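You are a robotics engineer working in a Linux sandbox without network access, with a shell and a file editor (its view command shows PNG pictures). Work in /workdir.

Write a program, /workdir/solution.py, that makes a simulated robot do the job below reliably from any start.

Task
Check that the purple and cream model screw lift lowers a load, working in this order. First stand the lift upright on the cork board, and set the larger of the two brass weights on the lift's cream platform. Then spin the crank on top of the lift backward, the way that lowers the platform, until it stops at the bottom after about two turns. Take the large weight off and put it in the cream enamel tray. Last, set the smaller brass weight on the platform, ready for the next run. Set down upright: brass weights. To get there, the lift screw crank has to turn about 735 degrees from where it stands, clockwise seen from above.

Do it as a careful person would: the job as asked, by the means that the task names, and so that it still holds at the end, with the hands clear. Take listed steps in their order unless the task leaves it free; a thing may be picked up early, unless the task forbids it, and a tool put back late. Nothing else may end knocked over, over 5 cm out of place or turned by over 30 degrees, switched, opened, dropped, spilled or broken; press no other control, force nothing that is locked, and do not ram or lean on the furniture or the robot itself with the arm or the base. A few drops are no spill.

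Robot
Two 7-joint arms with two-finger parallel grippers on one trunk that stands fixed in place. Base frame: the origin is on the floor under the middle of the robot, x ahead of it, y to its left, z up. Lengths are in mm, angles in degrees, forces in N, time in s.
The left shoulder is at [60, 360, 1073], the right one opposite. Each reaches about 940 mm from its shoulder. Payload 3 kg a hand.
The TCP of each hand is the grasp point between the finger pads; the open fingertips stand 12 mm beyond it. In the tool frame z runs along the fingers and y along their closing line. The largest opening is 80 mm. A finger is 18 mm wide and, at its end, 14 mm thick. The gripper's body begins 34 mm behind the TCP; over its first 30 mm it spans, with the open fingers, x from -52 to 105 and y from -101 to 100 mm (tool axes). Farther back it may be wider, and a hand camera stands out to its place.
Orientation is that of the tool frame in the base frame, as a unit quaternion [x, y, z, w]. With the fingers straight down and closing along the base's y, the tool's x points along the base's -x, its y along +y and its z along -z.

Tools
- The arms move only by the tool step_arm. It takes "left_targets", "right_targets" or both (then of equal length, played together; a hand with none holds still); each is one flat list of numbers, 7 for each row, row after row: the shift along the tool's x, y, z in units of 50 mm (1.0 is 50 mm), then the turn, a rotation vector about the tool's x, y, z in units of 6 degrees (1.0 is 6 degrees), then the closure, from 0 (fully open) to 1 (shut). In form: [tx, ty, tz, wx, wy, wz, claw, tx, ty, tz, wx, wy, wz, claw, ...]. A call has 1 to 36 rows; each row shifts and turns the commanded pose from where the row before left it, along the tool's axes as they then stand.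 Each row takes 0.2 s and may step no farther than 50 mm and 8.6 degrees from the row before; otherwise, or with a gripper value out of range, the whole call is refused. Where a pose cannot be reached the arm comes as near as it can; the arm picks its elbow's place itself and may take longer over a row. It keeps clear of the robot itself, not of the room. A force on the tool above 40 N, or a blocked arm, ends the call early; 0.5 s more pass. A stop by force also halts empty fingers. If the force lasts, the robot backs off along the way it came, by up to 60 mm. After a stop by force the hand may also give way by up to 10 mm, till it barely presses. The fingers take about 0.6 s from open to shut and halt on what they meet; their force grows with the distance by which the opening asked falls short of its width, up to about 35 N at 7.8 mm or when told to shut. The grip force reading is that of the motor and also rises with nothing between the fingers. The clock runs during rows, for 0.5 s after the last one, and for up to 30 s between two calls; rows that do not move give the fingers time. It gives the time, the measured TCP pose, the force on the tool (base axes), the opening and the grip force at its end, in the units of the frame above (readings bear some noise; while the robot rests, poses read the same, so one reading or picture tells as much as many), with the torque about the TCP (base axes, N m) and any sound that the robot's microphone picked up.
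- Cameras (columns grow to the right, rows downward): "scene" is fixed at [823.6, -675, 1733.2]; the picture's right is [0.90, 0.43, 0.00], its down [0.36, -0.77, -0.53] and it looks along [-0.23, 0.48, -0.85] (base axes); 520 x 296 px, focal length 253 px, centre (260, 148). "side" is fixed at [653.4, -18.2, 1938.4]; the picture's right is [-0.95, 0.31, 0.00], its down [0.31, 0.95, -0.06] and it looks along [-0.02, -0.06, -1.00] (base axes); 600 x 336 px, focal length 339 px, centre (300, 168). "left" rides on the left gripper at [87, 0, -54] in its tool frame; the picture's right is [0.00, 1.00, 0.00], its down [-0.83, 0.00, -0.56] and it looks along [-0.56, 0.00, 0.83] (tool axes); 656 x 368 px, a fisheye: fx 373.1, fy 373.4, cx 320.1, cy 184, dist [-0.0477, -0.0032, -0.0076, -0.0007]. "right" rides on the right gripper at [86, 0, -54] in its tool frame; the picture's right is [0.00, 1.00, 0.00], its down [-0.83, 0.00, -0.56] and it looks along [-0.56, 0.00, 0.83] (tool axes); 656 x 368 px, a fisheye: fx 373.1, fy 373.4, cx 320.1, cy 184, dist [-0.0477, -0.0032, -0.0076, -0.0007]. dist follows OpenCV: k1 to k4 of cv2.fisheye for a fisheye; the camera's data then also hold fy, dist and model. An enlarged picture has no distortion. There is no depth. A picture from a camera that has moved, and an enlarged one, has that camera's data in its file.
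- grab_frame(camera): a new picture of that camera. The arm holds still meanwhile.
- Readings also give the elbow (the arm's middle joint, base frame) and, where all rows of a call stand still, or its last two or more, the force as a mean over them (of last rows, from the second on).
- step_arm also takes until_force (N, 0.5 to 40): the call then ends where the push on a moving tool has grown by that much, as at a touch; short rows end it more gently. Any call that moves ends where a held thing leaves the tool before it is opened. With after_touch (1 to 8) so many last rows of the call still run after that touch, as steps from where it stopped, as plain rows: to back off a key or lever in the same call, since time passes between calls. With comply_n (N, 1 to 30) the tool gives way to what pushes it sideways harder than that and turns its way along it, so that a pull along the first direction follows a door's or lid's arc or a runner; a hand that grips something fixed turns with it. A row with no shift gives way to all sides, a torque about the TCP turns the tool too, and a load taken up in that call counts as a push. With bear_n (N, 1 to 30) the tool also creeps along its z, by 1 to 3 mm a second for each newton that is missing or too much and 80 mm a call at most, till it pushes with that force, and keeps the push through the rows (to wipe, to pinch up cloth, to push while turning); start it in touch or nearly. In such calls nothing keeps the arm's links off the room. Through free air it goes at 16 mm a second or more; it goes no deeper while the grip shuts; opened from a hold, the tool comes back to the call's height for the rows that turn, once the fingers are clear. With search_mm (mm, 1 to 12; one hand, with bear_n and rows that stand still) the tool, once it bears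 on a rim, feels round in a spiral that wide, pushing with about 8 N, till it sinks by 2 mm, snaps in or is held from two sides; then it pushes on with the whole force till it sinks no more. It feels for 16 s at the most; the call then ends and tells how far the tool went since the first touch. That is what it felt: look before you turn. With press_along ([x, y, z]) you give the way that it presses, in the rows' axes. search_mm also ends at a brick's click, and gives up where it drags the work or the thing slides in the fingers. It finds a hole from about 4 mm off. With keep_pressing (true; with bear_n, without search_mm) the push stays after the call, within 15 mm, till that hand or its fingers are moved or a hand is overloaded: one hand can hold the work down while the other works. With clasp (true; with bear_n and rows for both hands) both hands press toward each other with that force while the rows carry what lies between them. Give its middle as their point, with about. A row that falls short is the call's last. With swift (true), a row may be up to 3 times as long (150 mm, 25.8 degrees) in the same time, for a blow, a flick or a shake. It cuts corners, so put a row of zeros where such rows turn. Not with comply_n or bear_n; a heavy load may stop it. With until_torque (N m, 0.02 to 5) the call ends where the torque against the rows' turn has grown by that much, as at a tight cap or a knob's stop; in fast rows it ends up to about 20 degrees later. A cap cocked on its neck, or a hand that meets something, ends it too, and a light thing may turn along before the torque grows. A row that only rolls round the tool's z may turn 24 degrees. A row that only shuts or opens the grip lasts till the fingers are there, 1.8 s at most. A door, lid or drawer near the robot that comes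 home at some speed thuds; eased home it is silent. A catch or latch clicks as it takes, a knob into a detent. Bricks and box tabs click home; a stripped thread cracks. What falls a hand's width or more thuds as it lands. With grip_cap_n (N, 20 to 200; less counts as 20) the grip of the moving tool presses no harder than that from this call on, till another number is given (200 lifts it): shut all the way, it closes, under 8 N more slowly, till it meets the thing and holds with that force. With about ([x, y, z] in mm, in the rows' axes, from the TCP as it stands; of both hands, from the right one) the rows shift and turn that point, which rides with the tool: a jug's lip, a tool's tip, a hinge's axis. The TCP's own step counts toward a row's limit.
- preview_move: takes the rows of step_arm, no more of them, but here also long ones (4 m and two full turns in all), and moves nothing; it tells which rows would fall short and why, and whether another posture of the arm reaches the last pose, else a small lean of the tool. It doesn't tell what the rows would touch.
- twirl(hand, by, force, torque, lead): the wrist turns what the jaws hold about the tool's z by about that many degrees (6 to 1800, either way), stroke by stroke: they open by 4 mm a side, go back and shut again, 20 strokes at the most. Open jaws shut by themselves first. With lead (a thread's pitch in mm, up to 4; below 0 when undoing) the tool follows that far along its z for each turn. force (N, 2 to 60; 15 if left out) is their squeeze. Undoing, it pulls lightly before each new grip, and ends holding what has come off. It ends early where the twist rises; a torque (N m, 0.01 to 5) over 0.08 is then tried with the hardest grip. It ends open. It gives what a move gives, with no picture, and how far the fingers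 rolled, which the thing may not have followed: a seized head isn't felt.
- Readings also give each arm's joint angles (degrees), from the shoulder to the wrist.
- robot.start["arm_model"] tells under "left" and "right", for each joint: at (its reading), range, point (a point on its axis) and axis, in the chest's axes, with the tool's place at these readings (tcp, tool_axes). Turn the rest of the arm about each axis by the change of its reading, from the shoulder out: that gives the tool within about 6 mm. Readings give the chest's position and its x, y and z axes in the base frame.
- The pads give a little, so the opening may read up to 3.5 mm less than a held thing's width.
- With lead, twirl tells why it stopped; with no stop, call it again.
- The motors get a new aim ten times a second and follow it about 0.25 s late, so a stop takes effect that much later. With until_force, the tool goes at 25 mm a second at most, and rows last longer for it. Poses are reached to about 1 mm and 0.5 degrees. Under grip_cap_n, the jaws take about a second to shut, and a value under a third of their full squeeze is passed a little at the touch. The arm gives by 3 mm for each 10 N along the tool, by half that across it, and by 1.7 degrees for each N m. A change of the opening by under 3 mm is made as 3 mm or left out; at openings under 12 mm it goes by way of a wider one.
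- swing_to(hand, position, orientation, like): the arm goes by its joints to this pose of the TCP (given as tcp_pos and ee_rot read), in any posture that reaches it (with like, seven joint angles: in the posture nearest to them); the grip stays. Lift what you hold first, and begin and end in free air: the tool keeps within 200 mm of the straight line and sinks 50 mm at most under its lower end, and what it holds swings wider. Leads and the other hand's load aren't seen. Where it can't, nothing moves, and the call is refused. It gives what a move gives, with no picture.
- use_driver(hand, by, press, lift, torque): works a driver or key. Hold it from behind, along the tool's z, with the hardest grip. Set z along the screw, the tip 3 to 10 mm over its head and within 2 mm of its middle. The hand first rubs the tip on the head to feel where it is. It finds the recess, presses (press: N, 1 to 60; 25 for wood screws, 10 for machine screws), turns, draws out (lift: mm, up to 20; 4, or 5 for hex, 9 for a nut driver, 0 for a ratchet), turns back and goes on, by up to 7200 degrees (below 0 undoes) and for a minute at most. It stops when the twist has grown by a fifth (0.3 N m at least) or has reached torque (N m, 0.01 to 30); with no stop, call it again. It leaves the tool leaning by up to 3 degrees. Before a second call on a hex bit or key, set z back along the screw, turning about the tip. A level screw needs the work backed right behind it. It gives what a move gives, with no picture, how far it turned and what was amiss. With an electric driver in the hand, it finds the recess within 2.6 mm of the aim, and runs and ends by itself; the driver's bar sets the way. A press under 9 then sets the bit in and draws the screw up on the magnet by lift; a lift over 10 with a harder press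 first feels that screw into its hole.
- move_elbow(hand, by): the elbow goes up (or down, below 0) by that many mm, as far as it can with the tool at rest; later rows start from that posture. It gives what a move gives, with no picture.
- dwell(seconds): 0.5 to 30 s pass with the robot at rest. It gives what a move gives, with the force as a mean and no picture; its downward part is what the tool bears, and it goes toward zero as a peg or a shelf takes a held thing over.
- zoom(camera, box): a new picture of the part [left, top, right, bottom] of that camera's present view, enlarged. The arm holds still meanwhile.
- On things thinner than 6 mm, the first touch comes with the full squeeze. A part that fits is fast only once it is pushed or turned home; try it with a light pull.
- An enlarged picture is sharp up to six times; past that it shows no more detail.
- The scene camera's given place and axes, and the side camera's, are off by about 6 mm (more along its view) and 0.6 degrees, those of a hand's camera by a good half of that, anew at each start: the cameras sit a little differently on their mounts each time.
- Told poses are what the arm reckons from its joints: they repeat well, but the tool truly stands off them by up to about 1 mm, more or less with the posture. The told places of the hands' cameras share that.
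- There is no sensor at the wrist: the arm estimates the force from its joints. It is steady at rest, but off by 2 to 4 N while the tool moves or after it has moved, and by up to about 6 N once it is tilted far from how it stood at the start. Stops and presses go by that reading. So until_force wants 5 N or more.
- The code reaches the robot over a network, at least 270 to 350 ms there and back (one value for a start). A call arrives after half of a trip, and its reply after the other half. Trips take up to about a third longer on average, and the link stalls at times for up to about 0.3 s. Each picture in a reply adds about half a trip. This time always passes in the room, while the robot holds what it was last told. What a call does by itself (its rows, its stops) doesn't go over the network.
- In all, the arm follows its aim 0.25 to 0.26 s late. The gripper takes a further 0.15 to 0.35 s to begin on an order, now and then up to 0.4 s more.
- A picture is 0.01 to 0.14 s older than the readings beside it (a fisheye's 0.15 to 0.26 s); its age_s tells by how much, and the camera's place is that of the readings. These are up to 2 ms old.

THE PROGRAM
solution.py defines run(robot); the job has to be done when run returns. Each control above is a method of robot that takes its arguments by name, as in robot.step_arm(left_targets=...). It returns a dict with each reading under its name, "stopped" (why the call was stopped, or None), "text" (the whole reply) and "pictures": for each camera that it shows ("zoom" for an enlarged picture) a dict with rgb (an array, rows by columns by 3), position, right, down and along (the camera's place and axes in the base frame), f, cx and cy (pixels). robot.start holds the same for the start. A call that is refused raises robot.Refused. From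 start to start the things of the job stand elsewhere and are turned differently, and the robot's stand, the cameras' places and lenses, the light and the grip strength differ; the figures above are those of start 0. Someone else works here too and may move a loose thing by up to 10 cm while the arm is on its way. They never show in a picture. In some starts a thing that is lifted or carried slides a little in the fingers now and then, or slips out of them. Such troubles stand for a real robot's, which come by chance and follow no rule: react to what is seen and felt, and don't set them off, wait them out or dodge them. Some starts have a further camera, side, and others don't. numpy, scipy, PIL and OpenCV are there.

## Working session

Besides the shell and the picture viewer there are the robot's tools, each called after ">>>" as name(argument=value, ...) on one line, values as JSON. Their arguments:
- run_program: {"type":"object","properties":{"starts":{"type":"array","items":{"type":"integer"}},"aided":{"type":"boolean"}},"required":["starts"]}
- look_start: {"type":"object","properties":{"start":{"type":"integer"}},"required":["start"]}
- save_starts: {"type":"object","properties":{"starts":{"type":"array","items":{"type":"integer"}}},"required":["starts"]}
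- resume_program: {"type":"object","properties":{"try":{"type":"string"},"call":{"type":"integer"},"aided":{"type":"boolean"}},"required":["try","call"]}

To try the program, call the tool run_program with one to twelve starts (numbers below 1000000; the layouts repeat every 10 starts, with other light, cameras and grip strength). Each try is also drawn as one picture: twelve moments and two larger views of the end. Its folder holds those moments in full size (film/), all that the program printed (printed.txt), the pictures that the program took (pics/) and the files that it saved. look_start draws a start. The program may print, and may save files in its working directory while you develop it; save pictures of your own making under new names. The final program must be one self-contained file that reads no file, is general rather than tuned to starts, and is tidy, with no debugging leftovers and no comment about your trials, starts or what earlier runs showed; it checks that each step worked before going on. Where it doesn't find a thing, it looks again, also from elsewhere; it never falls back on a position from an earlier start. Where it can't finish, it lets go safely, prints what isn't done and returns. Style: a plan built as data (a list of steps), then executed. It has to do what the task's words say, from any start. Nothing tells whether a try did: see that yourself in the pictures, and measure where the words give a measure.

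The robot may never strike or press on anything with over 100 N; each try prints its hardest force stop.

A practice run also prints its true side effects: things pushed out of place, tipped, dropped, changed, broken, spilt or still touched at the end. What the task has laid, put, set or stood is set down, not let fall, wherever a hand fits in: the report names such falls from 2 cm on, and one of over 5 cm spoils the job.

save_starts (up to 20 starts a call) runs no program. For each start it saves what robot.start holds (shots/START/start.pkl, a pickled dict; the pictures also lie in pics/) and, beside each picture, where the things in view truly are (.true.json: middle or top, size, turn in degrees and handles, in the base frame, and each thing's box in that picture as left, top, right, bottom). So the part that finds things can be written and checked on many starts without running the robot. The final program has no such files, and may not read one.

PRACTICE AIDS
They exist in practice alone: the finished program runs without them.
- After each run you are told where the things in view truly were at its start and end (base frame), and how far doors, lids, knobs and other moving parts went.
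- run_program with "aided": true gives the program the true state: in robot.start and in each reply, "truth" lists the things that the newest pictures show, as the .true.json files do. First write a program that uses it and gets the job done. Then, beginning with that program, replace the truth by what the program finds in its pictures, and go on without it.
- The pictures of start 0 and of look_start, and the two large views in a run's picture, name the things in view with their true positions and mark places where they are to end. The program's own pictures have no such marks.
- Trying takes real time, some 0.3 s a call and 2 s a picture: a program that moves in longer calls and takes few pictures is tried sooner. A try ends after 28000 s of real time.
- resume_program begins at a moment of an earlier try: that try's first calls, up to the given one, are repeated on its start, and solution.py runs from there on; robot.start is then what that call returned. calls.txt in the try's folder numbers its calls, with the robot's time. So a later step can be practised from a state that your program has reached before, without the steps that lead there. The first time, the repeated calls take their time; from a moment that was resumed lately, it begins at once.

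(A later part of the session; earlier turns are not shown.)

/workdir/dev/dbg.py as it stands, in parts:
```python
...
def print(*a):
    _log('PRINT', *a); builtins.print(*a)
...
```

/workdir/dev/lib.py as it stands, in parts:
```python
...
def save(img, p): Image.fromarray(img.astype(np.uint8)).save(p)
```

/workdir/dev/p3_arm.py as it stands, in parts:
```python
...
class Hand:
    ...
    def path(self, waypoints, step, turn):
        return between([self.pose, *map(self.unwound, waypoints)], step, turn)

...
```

```bash
cd /workdir && ls runs/016_start2012 && cat runs/016_start2012/printed.txt | tail -40; grep -n "#" solution.py | head -120
```

```text
calls.txt
film
film.png
pics
printed.txt
solution.py
Setback in 'set the large weight on the platform': the right hand did not arrive (stopped in row 6 (right hand): the held thing left the tool; the commanded pose is now the measured one)
All steps are done.
29:# ---------------------------------------------------------------- geometry
163:# ---------------------------------------------------------------- pictures
252:    # Colour maps: 0.5 where the material shows, -0.5 where it doesn't, 0 where nothing is seen.
296:# ---------------------------------------------------------------- the things
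297:# Each is given in its own frame. The lift's x runs along its bridge, its y from platform to mast.
305:CRANK_TOP, CRANK_RADIUS, CRANK_WIDTH = 150.5, 34.0, 12.7   # at the bottom stop it points along x
309:LIFT_GRIP, KNOB_GRIP, WEIGHT_GRIP = 127.0, 172.0, 18.0     # the heights at which they are held
321:    shape: list             # convex parts, back to front: 1 shows the colour, -1 doesn't, 0 may
322:    period: int             # the turn after which it looks the same; 0 for a round thing
323:    scale: float            # mm a pixel to look at it in
324:    rim: float              # how much of its surroundings counts
327:    grip_play: float = 0    # how much wider the fingers open to take it
328:    toppled: tuple = ()     # how it may look when it has fallen over, with its foot toward x
379:# ---------------------------------------------------------------- finding things in a view
576:# ---------------------------------------------------------------- hands
579:EASY_STRETCH, LONG_STRETCH, MOST_STRETCH = 640.0, 685.0, 712.0     # from shoulder to wrist
580:WRIST_BACK, WRIST_ASIDE = 207.0, 88.0   # the wrist's place behind the TCP and beside the tool's axis
581:APPROACH = 110.0                        # hands come and go along their fingers by this much
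582:CRUISE = BENCH_HEIGHT + 245             # a height at which an empty hand passes over everything
583:RANGE, CROSSING = 1000.0, 200.0         # a hand sees things closely so far away, and so far past the middle
584:IMPOSSIBLE = 100.0                      # a cost that rules a choice out
587:# Points on the hand in tool axes: its body, the box on it, the camera with its bracket, the last joint.
595:# Points round the wrist, with z along its hinge; the forearm bulges on one side.
619:        self.snags = []     # the poses in which it has been blocked
645:    # Reach
690:    # Moves
772:    # Views
805:# ---------------------------------------------------------------- what is known of the bench
808:ROOM = 15.0     # the clearance that is wanted round hands and loads
815:KNOB_SOLID = block((22, 22), CRANK_TOP, KNOB_TOP, x=CRANK_RADIUS)   # too wide to pass between a hand's points
823:        self.first_places = []  # the bench between these is taken to be free of other gear
824:        self.postures = {}      # how each weight was seen: as itself, or toppled
825:        self.crank = 0.0        # how far the crank is from its bottom stop
826:        self.clutter = None     # the dark gear
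827:        self.edge = 0.0         # the x of the bench's near edge
884:# ---------------------------------------------------------------- choosing grips and routes
886:LIFT_OFF, SET_OFF = 22.0, 14.0  # how far a load goes straight up, and straight down
887:STROKE = 60.0                   # of the crank, between two grips
888:CRANK_DRAG = 15.0               # how far the cranking may turn the lift along
889:AWKWARD = 45.0                  # a cost above which the lift is first turned for a better grip
891:# Grips in the thing's frame. The lift is taken by the top of an upright, a weight round its body.
897:# For a toppled weight: grips, and how far the hand then tilts it up. The bench leaves no room for a full
898:# quarter turn, so the weight settles on its foot by itself. The last grips only lay it down elsewhere.
904:EDGE_RISES = (5, 10)    # a weight that leans on an edge is taken so much higher
1067:# ---------------------------------------------------------------- the job
1069:TOUCH = 6.0         # the force that tells that a load has come to rest
1070:OVERRUN = 7.0       # how far the last stroke is aimed past the crank's stop
1072:# Poses of the left hand, with heights over the bench; those of the right hand mirror them.
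1088:    # Getting about
1122:    # Finding the things
1233:    # Carrying things
1274:        slack = 25 if thing is LIFT else 10     # the lift may hang askew
1329:    # The lift's place
1340:    # The weights
1361:    # The crank
1395:    # Working through the plan
```

View /workdir/runs/016_start2012/film.png

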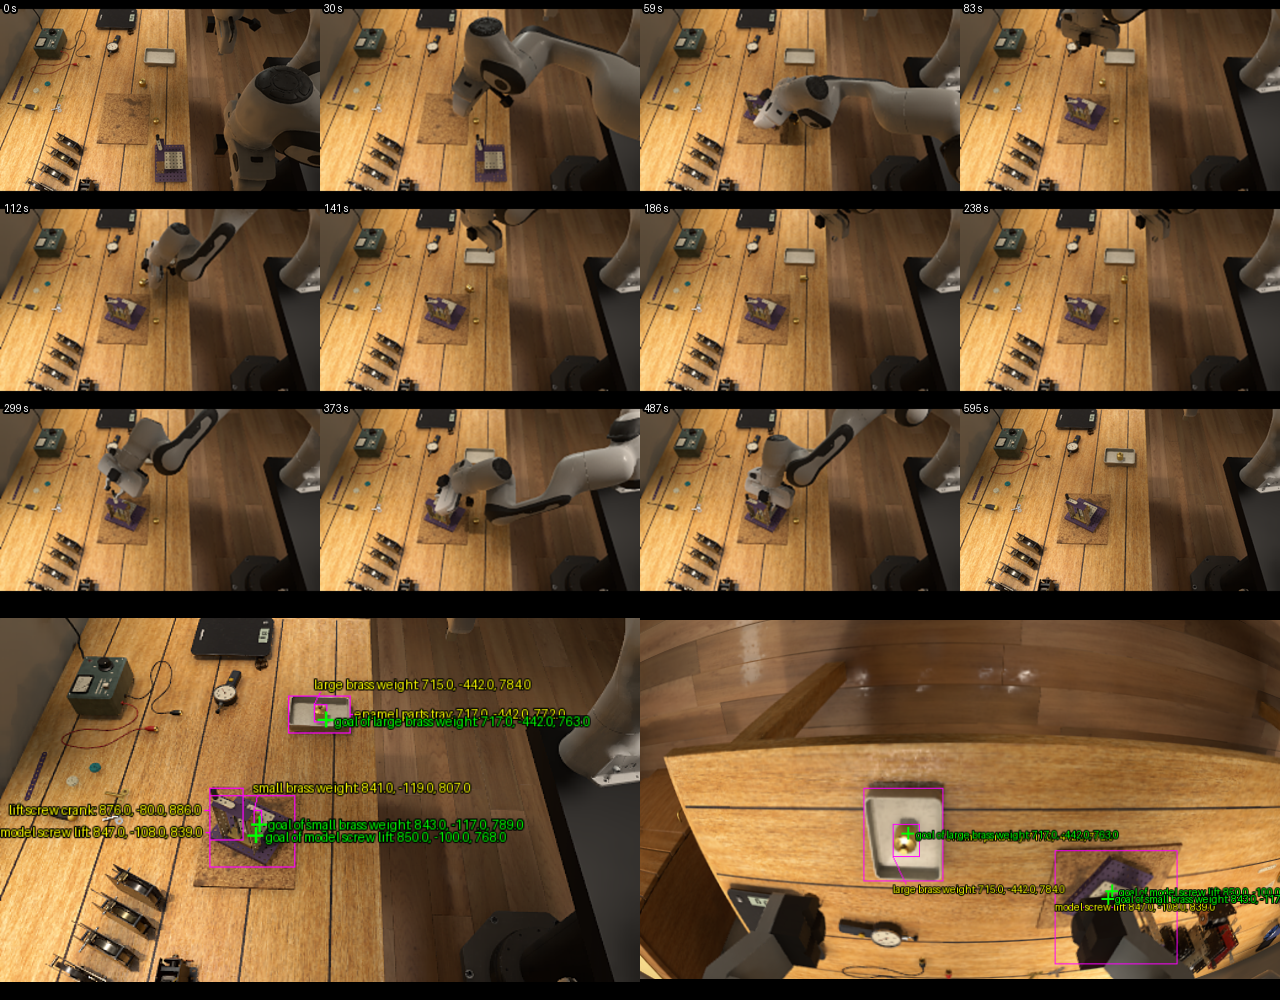

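```bash
cd /workdir && for s in 2010 2011 2012 2013 2014 2015 2016 2017 2018 2019; do echo "== $s"; cat runs/016_start$s/printed.txt; cmp runs/016_start$s/solution.py solution.py; done; cat runs/016_start2012/calls.txt | cut -c1-220 | head -70
```

```text
== 2010
All steps are done.
== 2011
Setback in 'set the large weight on the platform': the large weight is no longer where it was
All steps are done.
== 2012
Setback in 'set the large weight on the platform': the right hand did not arrive (stopped in row 6 (right hand): the held thing left the tool; the commanded pose is now the measured one)
All steps are done.
== 2013
Setback in 'stand the lift on the cork board': the lift is no longer where it was
All steps are done.
== 2014
All steps are done.
== 2015
All steps are done.
== 2016
All steps are done.
== 2017
All steps are done.
== 2018
Setback in 'set the large weight on the platform': the large weight is no longer where it was
All steps are done.
== 2019
All steps are done.
1 2.0 s step_arm
2 3.4 s step_arm
3 3.8 s grab_frame
4 9.2 s step_arm
5 11.3 s step_arm
6 11.7 s grab_frame
7 17.5 s step_arm
8 17.9 s zoom
9 22.3 s step_arm
10 22.7 s zoom
11 26.7 s step_arm
12 27.1 s zoom
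13 30.1 s step_arm
14 30.5 s zoom
15 33.5 s preview_move
16 36.8 s step_arm
17 37.8 s step_arm
18 38.2 s grab_frame
19 41.6 s step_arm
20 42.1 s grab_frame
21 45.4 s step_arm
22 45.8 s grab_frame
23 48.4 s step_arm
24 49.9 s step_arm
25 50.3 s grab_frame
26 53.6 s step_arm
27 54.0 s grab_frame
28 57.5 s step_arm
29 58.0 s grab_frame
30 59.3 s step_arm
31 59.7 s grab_frame
32 63.1 s step_arm
33 65.0 s step_arm
34 67.0 s step_arm
35 69.1 s step_arm
36 69.5 s zoom
37 72.1 s step_arm
38 72.6 s zoom
39 76.3 s step_arm
40 77.4 s step_arm
41 79.3 s swing_to
42 82.2 s step_arm
43 82.6 s zoom
44 87.0 s step_arm
45 87.4 s zoom
46 91.2 s step_arm
47 91.7 s zoom
48 95.4 s step_arm
49 95.8 s zoom
50 98.8 s step_arm
51 99.2 s zoom
52 105.2 s preview_move
53 108.2 s step_arm
54 108.6 s grab_frame
55 112.1 s step_arm
56 112.4 s grab_frame
57 115.9 s step_arm
58 116.2 s grab_frame
59 118.4 s step_arm
60 119.9 s step_arm
61 120.3 s grab_frame
62 122.4 s step_arm
63 123.9 s step_arm
64 125.5 s step_arm
65 127.5 s step_arm
66 130.6 s step_arm
67 133.4 s step_arm
68 133.8 s zoom
69 137.2 s step_arm
70 137.7 s zoom
```

```bash
cd /workdir && sed -n 66,125p runs/016_start2012/calls.txt | cut -c1-120; grep -n "sleep\|dwell" solution.py
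```

```text
66 130.6 s step_arm
67 133.4 s step_arm
68 133.8 s zoom
69 137.2 s step_arm
70 137.7 s zoom
71 140.8 s step_arm
72 141.2 s zoom
73 146.8 s preview_move
74 149.0 s step_arm
75 149.4 s grab_frame
76 152.8 s step_arm
77 153.3 s grab_frame
78 156.8 s step_arm
79 157.2 s grab_frame
80 159.4 s step_arm
81 161.0 s step_arm
82 161.4 s grab_frame
83 163.7 s step_arm
84 164.1 s grab_frame
85 166.1 s step_arm
86 166.5 s grab_frame
87 167.9 s step_arm
88 168.3 s grab_frame
89 172.3 s step_arm
90 174.2 s step_arm
91 176.2 s step_arm
92 179.1 s step_arm
93 179.5 s zoom
94 183.2 s step_arm
95 183.6 s zoom
96 186.5 s step_arm
97 186.8 s zoom
98 191.6 s preview_move
99 194.5 s step_arm
100 194.8 s grab_frame
101 198.3 s step_arm
102 198.7 s grab_frame
103 202.1 s step_arm
104 202.5 s grab_frame
105 204.7 s step_arm
106 206.2 s step_arm
107 206.6 s grab_frame
108 210.1 s step_arm
109 213.2 s step_arm
110 214.2 s step_arm
111 217.4 s step_arm
112 219.3 s step_arm
113 221.2 s step_arm
114 224.4 s step_arm
115 224.8 s zoom
116 228.4 s step_arm
117 228.8 s zoom
118 231.6 s step_arm
119 231.9 s zoom
120 237.6 s preview_move
121 240.5 s step_arm
122 240.9 s grab_frame
123 244.2 s step_arm
124 244.7 s grab_frame
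125 248.1 s step_arm
```

```bash
cd /workdir && sed -n 1,28p solution.py; sed -n 1065,1436p solution.py
```

```text
"""Test run of the model screw lift.

The left hand stands the lift on the cork board. The right hand loads it, cranks it down in short
strokes, and changes the weights. All is found with the hands' cameras. PLAN, at the end, lists the
steps. Lengths are in mm, angles in degrees, forces in N.
"""
import itertools
from contextlib import suppress
from dataclasses import dataclass
from typing import Callable, NamedTuple

import cv2
import numpy as np
from scipy.optimize import least_squares
from scipy.spatial import KDTree
from scipy.spatial.transform import Rotation

UP = np.array([0.0, 0.0, 1.0])


class Setback(Exception):
    """An action did not come out as planned; its step may be tried again."""


class OutOfReach(Setback):
    """A hand has stopped short of a pose, with nothing in its way."""




# ---------------------------------------------------------------- the job

TOUCH = 6.0         # the force that tells that a load has come to rest
OVERRUN = 7.0       # how far the last stroke is aimed past the crank's stop

# Poses of the left hand, with heights over the bench; those of the right hand mirror them.
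PARK = Pose(vec(480, 380, 340), 0, 0)
LOOKOUTS = [Pose(vec(545, 200, 410), 0, -5), Pose(vec(500, 20, 390), -20, -5),
            Pose(vec(480, 400, 390), 10, -8), Pose(vec(660, 230, 340), -10, 10)]


class Job:
    """The checks and actions that the plan is made of. A check looks anew; an action builds on that look."""

    def __init__(self, robot):
        self.robot, self.scene = robot, Scene()
        self.left, self.right = Hand(robot, "left"), Hand(robot, "right")
        self.doubted = np.zeros(3)
        self.goal = None
        self.crank_overrun = False

    # Getting about

    def other(self, hand):
        return self.right if hand is self.left else self.left

    def station(self, hand, pose):
        return hand.on_own_side(pose).moved(BENCH_HEIGHT * UP)

    def travel(self, hand, pose, opening=FULL_OPENING):
        """Takes an empty hand over the bench to a pose, with the other one out of its way."""
        self.park(self.other(hand))
        if hand.twist() > 80:
            self.park(hand)
        hand.asked_opening = hand.free_opening = opening
        hand.go(*hand.way_over(pose))

    def park(self, hand):
        """Takes a hand aside, and untwists its arm."""
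        pose = self.station(hand, PARK)
        if not hand.is_at(pose, 20):
            with suppress(OutOfReach):
                hand.go(*hand.way_over(pose))
        if hand.is_high() and (hand.twist() > 35 or not hand.is_at(pose, 20)):
            hand.swing(pose)

    def view_from(self, hand, pose, target=None, radius=0):
        """A view from a pose, or from as near to it as the hand gets."""
        with suppress(OutOfReach):
            self.travel(hand, pose)
        return hand.look(target, radius)

    def view_of(self, hand, target, radius, yaw, tilt, distance):
        return self.view_from(hand, hand.viewpoint(target, yaw, tilt, distance), target, radius)

    # Finding the things

    def wide_views(self, first):
        for pose in LOOKOUTS:
            for hand in (first, self.other(first)):
                yield self.view_from(hand, self.station(hand, pose))

    def survey(self):
        """Gets the rough places of all things, of the dark gear round them, and of the bench's edge."""
        scene, views, best = self.scene, [], {}
        for view in self.wide_views(self.right):
            views.append(view)
            for thing in THINGS:
                best[thing] = best_of([best.get(thing, best_of([])), *search(view, thing, BENCH_HEIGHT)])
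            scene.places = {thing: found.place for thing, found in best.items() if found.score > thing.least_score}
            if len(views) > 1 and self.all_found():
                break
        scene.first_places = [place.at for place in scene.places.values()]
        for view in views:
            self.hide_lift(view)
        clutter = np.vstack([dark_clutter(view) for view in views])
        scene.clutter = KDTree(clutter) if len(clutter) else None
        scene.edge = min(bench_edge(view) for view in views)

    def all_found(self):
        return len(self.scene.places) == len(THINGS)

    def hide_lift(self, view):
        if LIFT in self.scene.places:
            view.hide(place.world(Box(low - 6, high + 6).points(200)) for place, (low, high) in self.scene.solids(LIFT))

    def guesses(self, hand, thing):
        """Where a thing may be: where it was last seen, then what wide views from all over suggest."""
        yield self.scene.places[thing].at
        for view in self.wide_views(hand):
            if thing is BOARD:
                self.hide_lift(view)
            for found in search(view, thing, BENCH_HEIGHT)[:2]:
                if found.score > thing.least_score - 0.1:
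                    yield found.place.at

    def find(self, hand, thing):
        """Measures a thing's place from close by: with that hand, or with the other one if only that gets there."""
        measure = self.measure_lift if thing is LIFT else self.measure_weight if thing in WEIGHTS else self.measure_flat
        for near in self.guesses(hand, thing):
            hands = [each for each in (hand, self.other(hand)) if each.covers(near)]
            if hands and measure(hands[0], thing, self.scene.ground(thing, near)):
                return self.scene.places[thing]
        raise Setback(f"the {thing.name} is not to be seen")

    def measure_flat(self, hand, thing, near):
        view = self.view_of(hand, near, 260, hand.azimuth(near), -8, 400)
        self.hide_lift(view)
        found = sight(view, thing, near, 110)
        if found.score > thing.least_score:
            self.scene.places[thing] = found.place
        return found.score > thing.least_score

    def measure_lift(self, hand, thing, near):
        """Fits the holes of the lift's base. A hand's first fit, from three sides, calibrates its camera."""
        scene, azimuth = self.scene, hand.azimuth(near)
        front = azimuth + np.clip(wrap(scene.places[thing].yaw + 90 - azimuth), -30, 30)
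        aspects = [] if hand.calibrated else [(azimuth + 55, 10), (azimuth - 55, 10)]
        aspects, sets = aspects + [(front, -12)], []
        for yaw, tilt in aspects:
            for _ in range(2):
                view = self.view_of(hand, near + 80 * UP, 150, yaw, tilt, 310)
                found = sight(view, thing, near, 110)
                shift, near = gap(found.place.at, near), scene.ground(thing, found.place.at)
                if found.score < thing.least_score:
                    return False
                if shift < 35:
                    break
            sets.append(base_holes(view, found.place))
        if min(len(holes) for _, holes, _ in sets) < 20:
            return False
        place, mount, misfit = fit_lift(sets, found.place)
        if misfit > 1:
            return False
        hand.mount = view.mount = mount
        hand.calibrated = True
        scene.places[thing], scene.crank = place, crank_travel(view, place)
        return True

    def measure_weight(self, hand, weight, near):
        """Two views from different sides tell a weight's place, and whether it stands or lies."""
        scene, middle, azimuth = self.scene, near + 15 * UP, hand.azimuth(near)
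        yaws = [azimuth + turn for turn in (-30, 30, -60, 60, -85, 85, 0)]
        yaws.sort(key=lambda yaw: not scene.in_sight(middle, middle + 250 * UP - 180 * heading(yaw)))
        views = [self.view_of(hand, middle, 70, yaw, 0, 300) for yaw in yaws[:2]]

        def agreed(thing):
            first, second = (sight(view, thing, near, 35) for view in views)
            at = scene.ground(weight, (first.place.at + second.place.at) / 2)
            if abs(at[2] - near[2]) > 2:
                first, second = (sight(view, thing, at, 35) for view in views)
            turn = wrap(second.place.yaw - first.place.yaw)
            discord = gap(first.place.at, second.place.at) / 80 + abs(turn) / 300
            return Sighting((first.score + second.score) / 2 - discord,
                            Place((first.place.at + second.place.at) / 2, first.place.yaw + turn / 2))

        fits = {posture: agreed(posture) for each in WEIGHTS for posture in (each, *each.toppled)}
        posture = max((weight, *weight.toppled), key=lambda posture: fits[posture].score)
        score, place = fits[posture]
        rivals = [fit.score for fit in fits.values() if gap(fit.place.at, place.at) < 15]
        in_mast = MAST_SOLID.distance(scene.places[LIFT].local(place.at + 15 * UP)) < 4
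        if in_mast or score < max(weight.least_score, *rivals):
            return False
        scene.places[weight], scene.postures[weight] = place, posture
        return True

    # Carrying things

    def confirm(self, hand, thing, place):
        """Makes sure that a thing is still where the hand is heading.

        A place that was in doubt before, and has been measured again since, is trusted."""
        shifts = grid(range(-24, 25, 6), range(-24, 25, 6), [0])
        found = sight_shifted(hand.look(), self.scene.appearance(thing), place, shifts, 0.01)
        moved = found.score < thing.least_score - 0.05 or gap(found.place.at, place.at) > 9
        if moved and gap(place.at, self.doubted) > 4:
            self.doubted = place.at
            raise Setback(f"the {thing.name} is no longer where it was")

    def sag(self, hand, thing, grip):
        """How far a held thing has slid down in the fingers, as long as it hasn't been tilted up."""
        if not hand.holds_something():
            raise Setback(f"the {thing.name} has slipped out of the fingers")
        if abs(hand.pose.tilt - grip.tilt) > 5:
            return 0.0
        place, shifts = hand.pose.carries(grip), grid([0], [0], range(-30, 5, 2))
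        found = sight_shifted(hand.look(), self.scene.appearance(thing), place, shifts, 0.004)
        return max(0.0, place.at[2] - found.place.at[2])

    def take(self, thing, transfer):
        """Closes in on a thing by stages, grips it, and lifts it a little."""
        _, hand, grip, pose, _ = transfer
        shape = self.scene.appearance(thing)
        self.travel(hand, hand.withdrawn(pose), shape.width_in(grip) + shape.grip_play)
        for distance in (APPROACH, 55, 0):
            if distance < APPROACH:
                hand.go(pose.backed(distance), step=14, until_force=10)
            self.confirm(hand, thing, pose.carries(grip))
        hand.set_opening(0)
        if not hand.grips(shape.grip_width, shape.width_in(grip)):
            raise Setback(f"the fingers did not close on the {thing.name}")
        hand.go(pose.moved(LIFT_OFF * UP), step=8)
        if self.sag(hand, thing, grip) > 7:
            raise Setback(f"the {thing.name} has slid in the fingers")

    def set_down(self, hand, thing, grip, pose):
        """Lowers a load until it rests; not if it meets something else, or nothing."""
        slack = 25 if thing is LIFT else 10     # the lift may hang askew
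        for _ in range(3):
            if not hand.move(pose.moved(-14 * UP), step=2.5, until_force=TOUCH):
                break
            early = hand.pose.at[2] - pose.at[2]
            if early < 10 or early - self.sag(hand, thing, grip) < slack:
                return
        raise Setback(f"the {thing.name} did not come to rest where it should")

    def carry(self, thing, transfer, waypoints):
        """Takes a thing along a route, higher by as much as it slides. If that fails, it is brought back."""
        _, hand, grip, take, put = transfer
        self.take(thing, transfer)
        try:
            sag = 0.0
            for leg in (waypoints[:4], waypoints[4:6], waypoints[6:]):
                hand.go(*(pose.moved(sag * UP) for pose in leg), step=16, turn=5)
                sag = self.sag(hand, thing, grip)
            self.set_down(hand, thing, grip, put)
        except Setback:
            hand.set_opening(0)
            if hand.holds_something():
                rise, path = self.sag(hand, thing, grip) * UP, between([take, *waypoints], 16, 5)
                here = np.argmin([np.linalg.norm(pose.at + rise - hand.pose.at) for pose in path])
                hand.move(*(pose.moved(rise) for pose in path[here::-1]))
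            raise
        finally:
            self.scene.places[thing] = hand.pose.carries(grip)
        hand.release()
        hand.go(hand.withdrawn(hand.pose), step=22)

    def carry_by_first(self, thing, ways):
        """Carries a thing by the first of the ways that has a clear route and that the arm can follow."""
        for transfer in itertools.chain.from_iterable(candidates[:6] for candidates in ways):
            _, hand, _, take, put = transfer
            waypoints = route(self.scene, thing, transfer)
            if waypoints:
                self.park(self.other(hand))
                if hand.reaches(*hand.way_over(hand.withdrawn(take)), take, *waypoints, put, hand.withdrawn(put)):
                    return self.carry(thing, transfer, waypoints)
        raise Setback(f"there is no way to carry the {thing.name}")

    def stand_clear(self):
        """Sets down whatever a hand holds, and takes both hands away from the things."""
        for hand in sorted((self.left, self.right), key=lambda hand: hand.pose.at[2]):
            if hand.asked_opening == 0:
                hand.set_opening(0)
            if hand.holds_something():
                hand.move(hand.pose.moved(-90 * UP), step=2.5, until_force=TOUCH)
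                hand.release()
            if not hand.is_high():
                hand.move(hand.withdrawn(hand.pose), step=22)
            with suppress(Setback):
                self.park(hand)

    # The lift's place

    def lift_is_on_board(self, overhang):
        hand = self.right if self.right.calibrated else self.left
        lift = self.find(hand, LIFT)
        self.find(hand, BOARD)
        return self.scene.board_margin(lift) > -overhang and work_cost(self.right, lift) < IMPOSSIBLE

    def put_lift_on_board(self, _overhang):
        self.carry_by_first(LIFT, ways_for_lift(self.scene, self.left, self.right))

    # The weights

    def platform_goal(self):
        """The platform's place, the part of it that a weight's middle may stand in, and the best spot."""
        self.find(self.right, LIFT)
        place, _ = self.scene.platform()
        return place, PLATFORM_SIZE, place.world([0, -4, 0])

    def tray_goal(self):
        place = self.find(self.right, TRAY).moved(TRAY_FLOOR * UP)
        return place, TRAY_INSIDE, place.at

    def weight_stands_on(self, weight, goal):
        place, size, self.goal = goal(self)
        foot = place.local(self.find(self.right, weight).at)
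        inside = block(size, 0, 0).margin(foot) > weight.grip_width / 2 - 3
        return inside and abs(foot[2]) < 3 and self.scene.stands(weight)

    def put_weight(self, weight, _goal):
        self.carry_by_first(weight, ways_for_weight(self.scene, self.right, self.left, weight, self.goal))

    # The crank

    def crank_is_down(self):
        self.find(self.right, LIFT)
        return self.crank_overrun and self.scene.crank < 6

    def turn_crank(self):
        """Some strokes clockwise; near the bottom a single one that runs a little past the stop.

        The knob doesn't spin, so the hand turns with it, lets go, and turns back."""
        scene, hand = self.scene, self.right
        lift, last = scene.places[LIFT], scene.crank < STROKE
        angle = max(scene.crank, 0) + OVERRUN if last else min(scene.crank - STROKE / 3, 4 * STROKE)
        strokes = int(np.ceil(angle / (STROKE + OVERRUN)))
        stroke, pivot = angle / strokes, lift.world([0, MAST_Y, KNOB_GRIP])
        attitude = hand.azimuth(pivot) + stroke / 2, knob_grip(hand, lift)[1]
        for number in range(strokes):
            grip = Pose(pivot + CRANK_RADIUS * heading(lift.yaw + scene.crank - number * stroke), *attitude)
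            if number == 0:
                self.travel(hand, grip.moved(45 * UP), 38)
                hand.go(grip, step=12, until_force=10)
            else:
                hand.go(grip)
            hand.set_opening(0)
            if not hand.grips(KNOB_WIDTH, KNOB_WIDTH):
                raise Setback("the fingers did not close on the crank's knob")
            grip = hand.pose
            stopped = hand.move(*(grip.turned(-part * stroke, pivot) for part in np.linspace(0.1, 1, 10)))
            if stopped:
                raise Setback(f"the crank's stroke was stopped ({stopped})")
            hand.release()
        hand.go(hand.pose.moved(45 * UP), step=22)
        self.crank_overrun = last

    # Working through the plan

    def perform(self, step):
        """Checks and acts by turns until the step is seen to be done, and tells whether it is."""
        for attempts_left in range(step.attempts, -1, -1):
            try:
                if step.is_done(self, *step.about):
                    return True
                if attempts_left:
                    step.act(self, *step.about)
            except (Setback, self.robot.Refused) as setback:
                print(f"Setback in '{step.name}': {setback}")
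                self.stand_clear()
        return False


class Step(NamedTuple):
    name: str
    is_done: Callable
    act: Callable
    about: tuple = ()
    attempts: int = 16


PLAN = [
    Step("find the things", Job.all_found, Job.survey, attempts=2),
    Step("stand the lift on the cork board", Job.lift_is_on_board, Job.put_lift_on_board, (4,)),
    Step("set the large weight on the platform", Job.weight_stands_on, Job.put_weight, (LARGE, Job.platform_goal)),
    Step("crank the platform down to its stop", Job.crank_is_down, Job.turn_crank),
    Step("put the large weight in the tray", Job.weight_stands_on, Job.put_weight, (LARGE, Job.tray_goal)),
    Step("see that the lift is still on the board", Job.lift_is_on_board, Job.put_lift_on_board, (12,)),
    Step("set the small weight on the platform", Job.weight_stands_on, Job.put_weight, (SMALL, Job.platform_goal)),
]


def run(robot):
    job = Job(robot)
    try:
        left_to_do = list(itertools.dropwhile(job.perform, PLAN))
    finally:
        job.stand_clear()
    print("Not done: " + "; ".join(step.name for step in left_to_do) if left_to_do else "All steps are done.")
```

```bash
cd /workdir/runs/016_start2012 && ls pics | grep -i zoom | grep png | tr '\n' ' '; python3 - <<'E'
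import glob,os
from PIL import Image, ImageDraw
fs=sorted(f for f in glob.glob('pics/*zoom*.png'))
sel=[f for f in fs if 66<=int(os.path.basename(f)[:3])<=121]
print(sel)
W=Image.new('RGB',(5*260,2*260))
for i,f in enumerate(sel[:10]):
    im=Image.open(f).convert('RGB'); im.thumbnail((258,258)); ImageDraw.Draw(im).text((3,3),os.path.basename(f),fill=(255,255,255))
    W.paste(im,((i%5)*260,(i//5)*260))
W.save('/workdir/dev/slip2012.png')
E
```

```text
010_zoom.png 012_zoom.png 015_zoom.png 018_zoom.png 046_zoom.png 049_zoom.png 055_zoom.png 058_zoom.png 061_zoom.png 063_zoom.png 066_zoom.png 088_zoom.png 090_zoom.png 093_zoom.png 118_zoom.png 120_zoom.png 123_zoom.png 144_zoom.png 146_zoom.png 148_zoom.png 172_zoom.png 174_zoom.png 176_zoom.png 179_zoom.png 202_zoom.png 225_zoom.png 247_zoom.png 256_zoom.png 259_zoom.png 264_zoom.png 266_zoom.png 288_zoom.png 290_zoom.png 293_zoom.png 296_zoom.png 298_zoom.png 301_zoom.png 304_zoom.png 306_zoom.png 329_zoom.png 331_zoom.png 333_zoom.png ['pics/066_zoom.png', 'pics/088_zoom.png', 'pics/090_zoom.png', 'pics/093_zoom.png', 'pics/118_zoom.png', 'pics/120_zoom.png']
```

```bash
cd /workdir/runs/016_start2012 && python3 - <<'E'
from PIL import Image, ImageDraw
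sel=['063','066','090','093','120','123','146','148','174','176']
W=Image.new('RGB',(5*260,2*260))
for i,n in enumerate(sel):
    f=f'pics/{n}_zoom.png'
    im=Image.open(f).convert('RGB'); im.thumbnail((258,258)); ImageDraw.Draw(im).text((3,3),n,fill=(255,255,255))
    W.paste(im,((i%5)*260,(i//5)*260))
W.save('/workdir/dev/slip2012.png')
E
```

```text
(no output)
```

View /workdir/dev/slip2012.png

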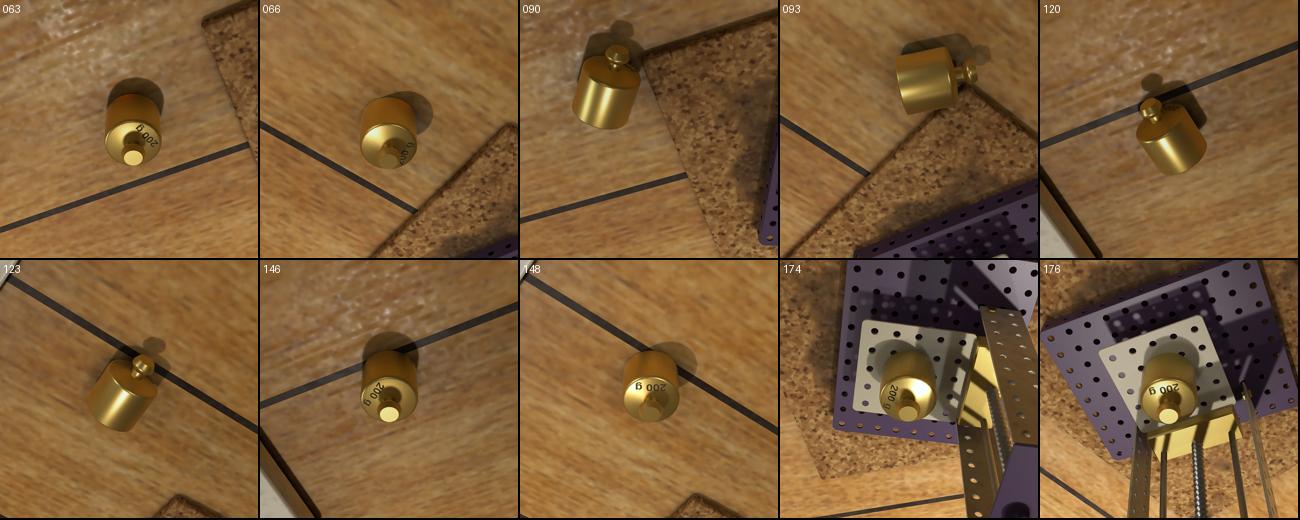

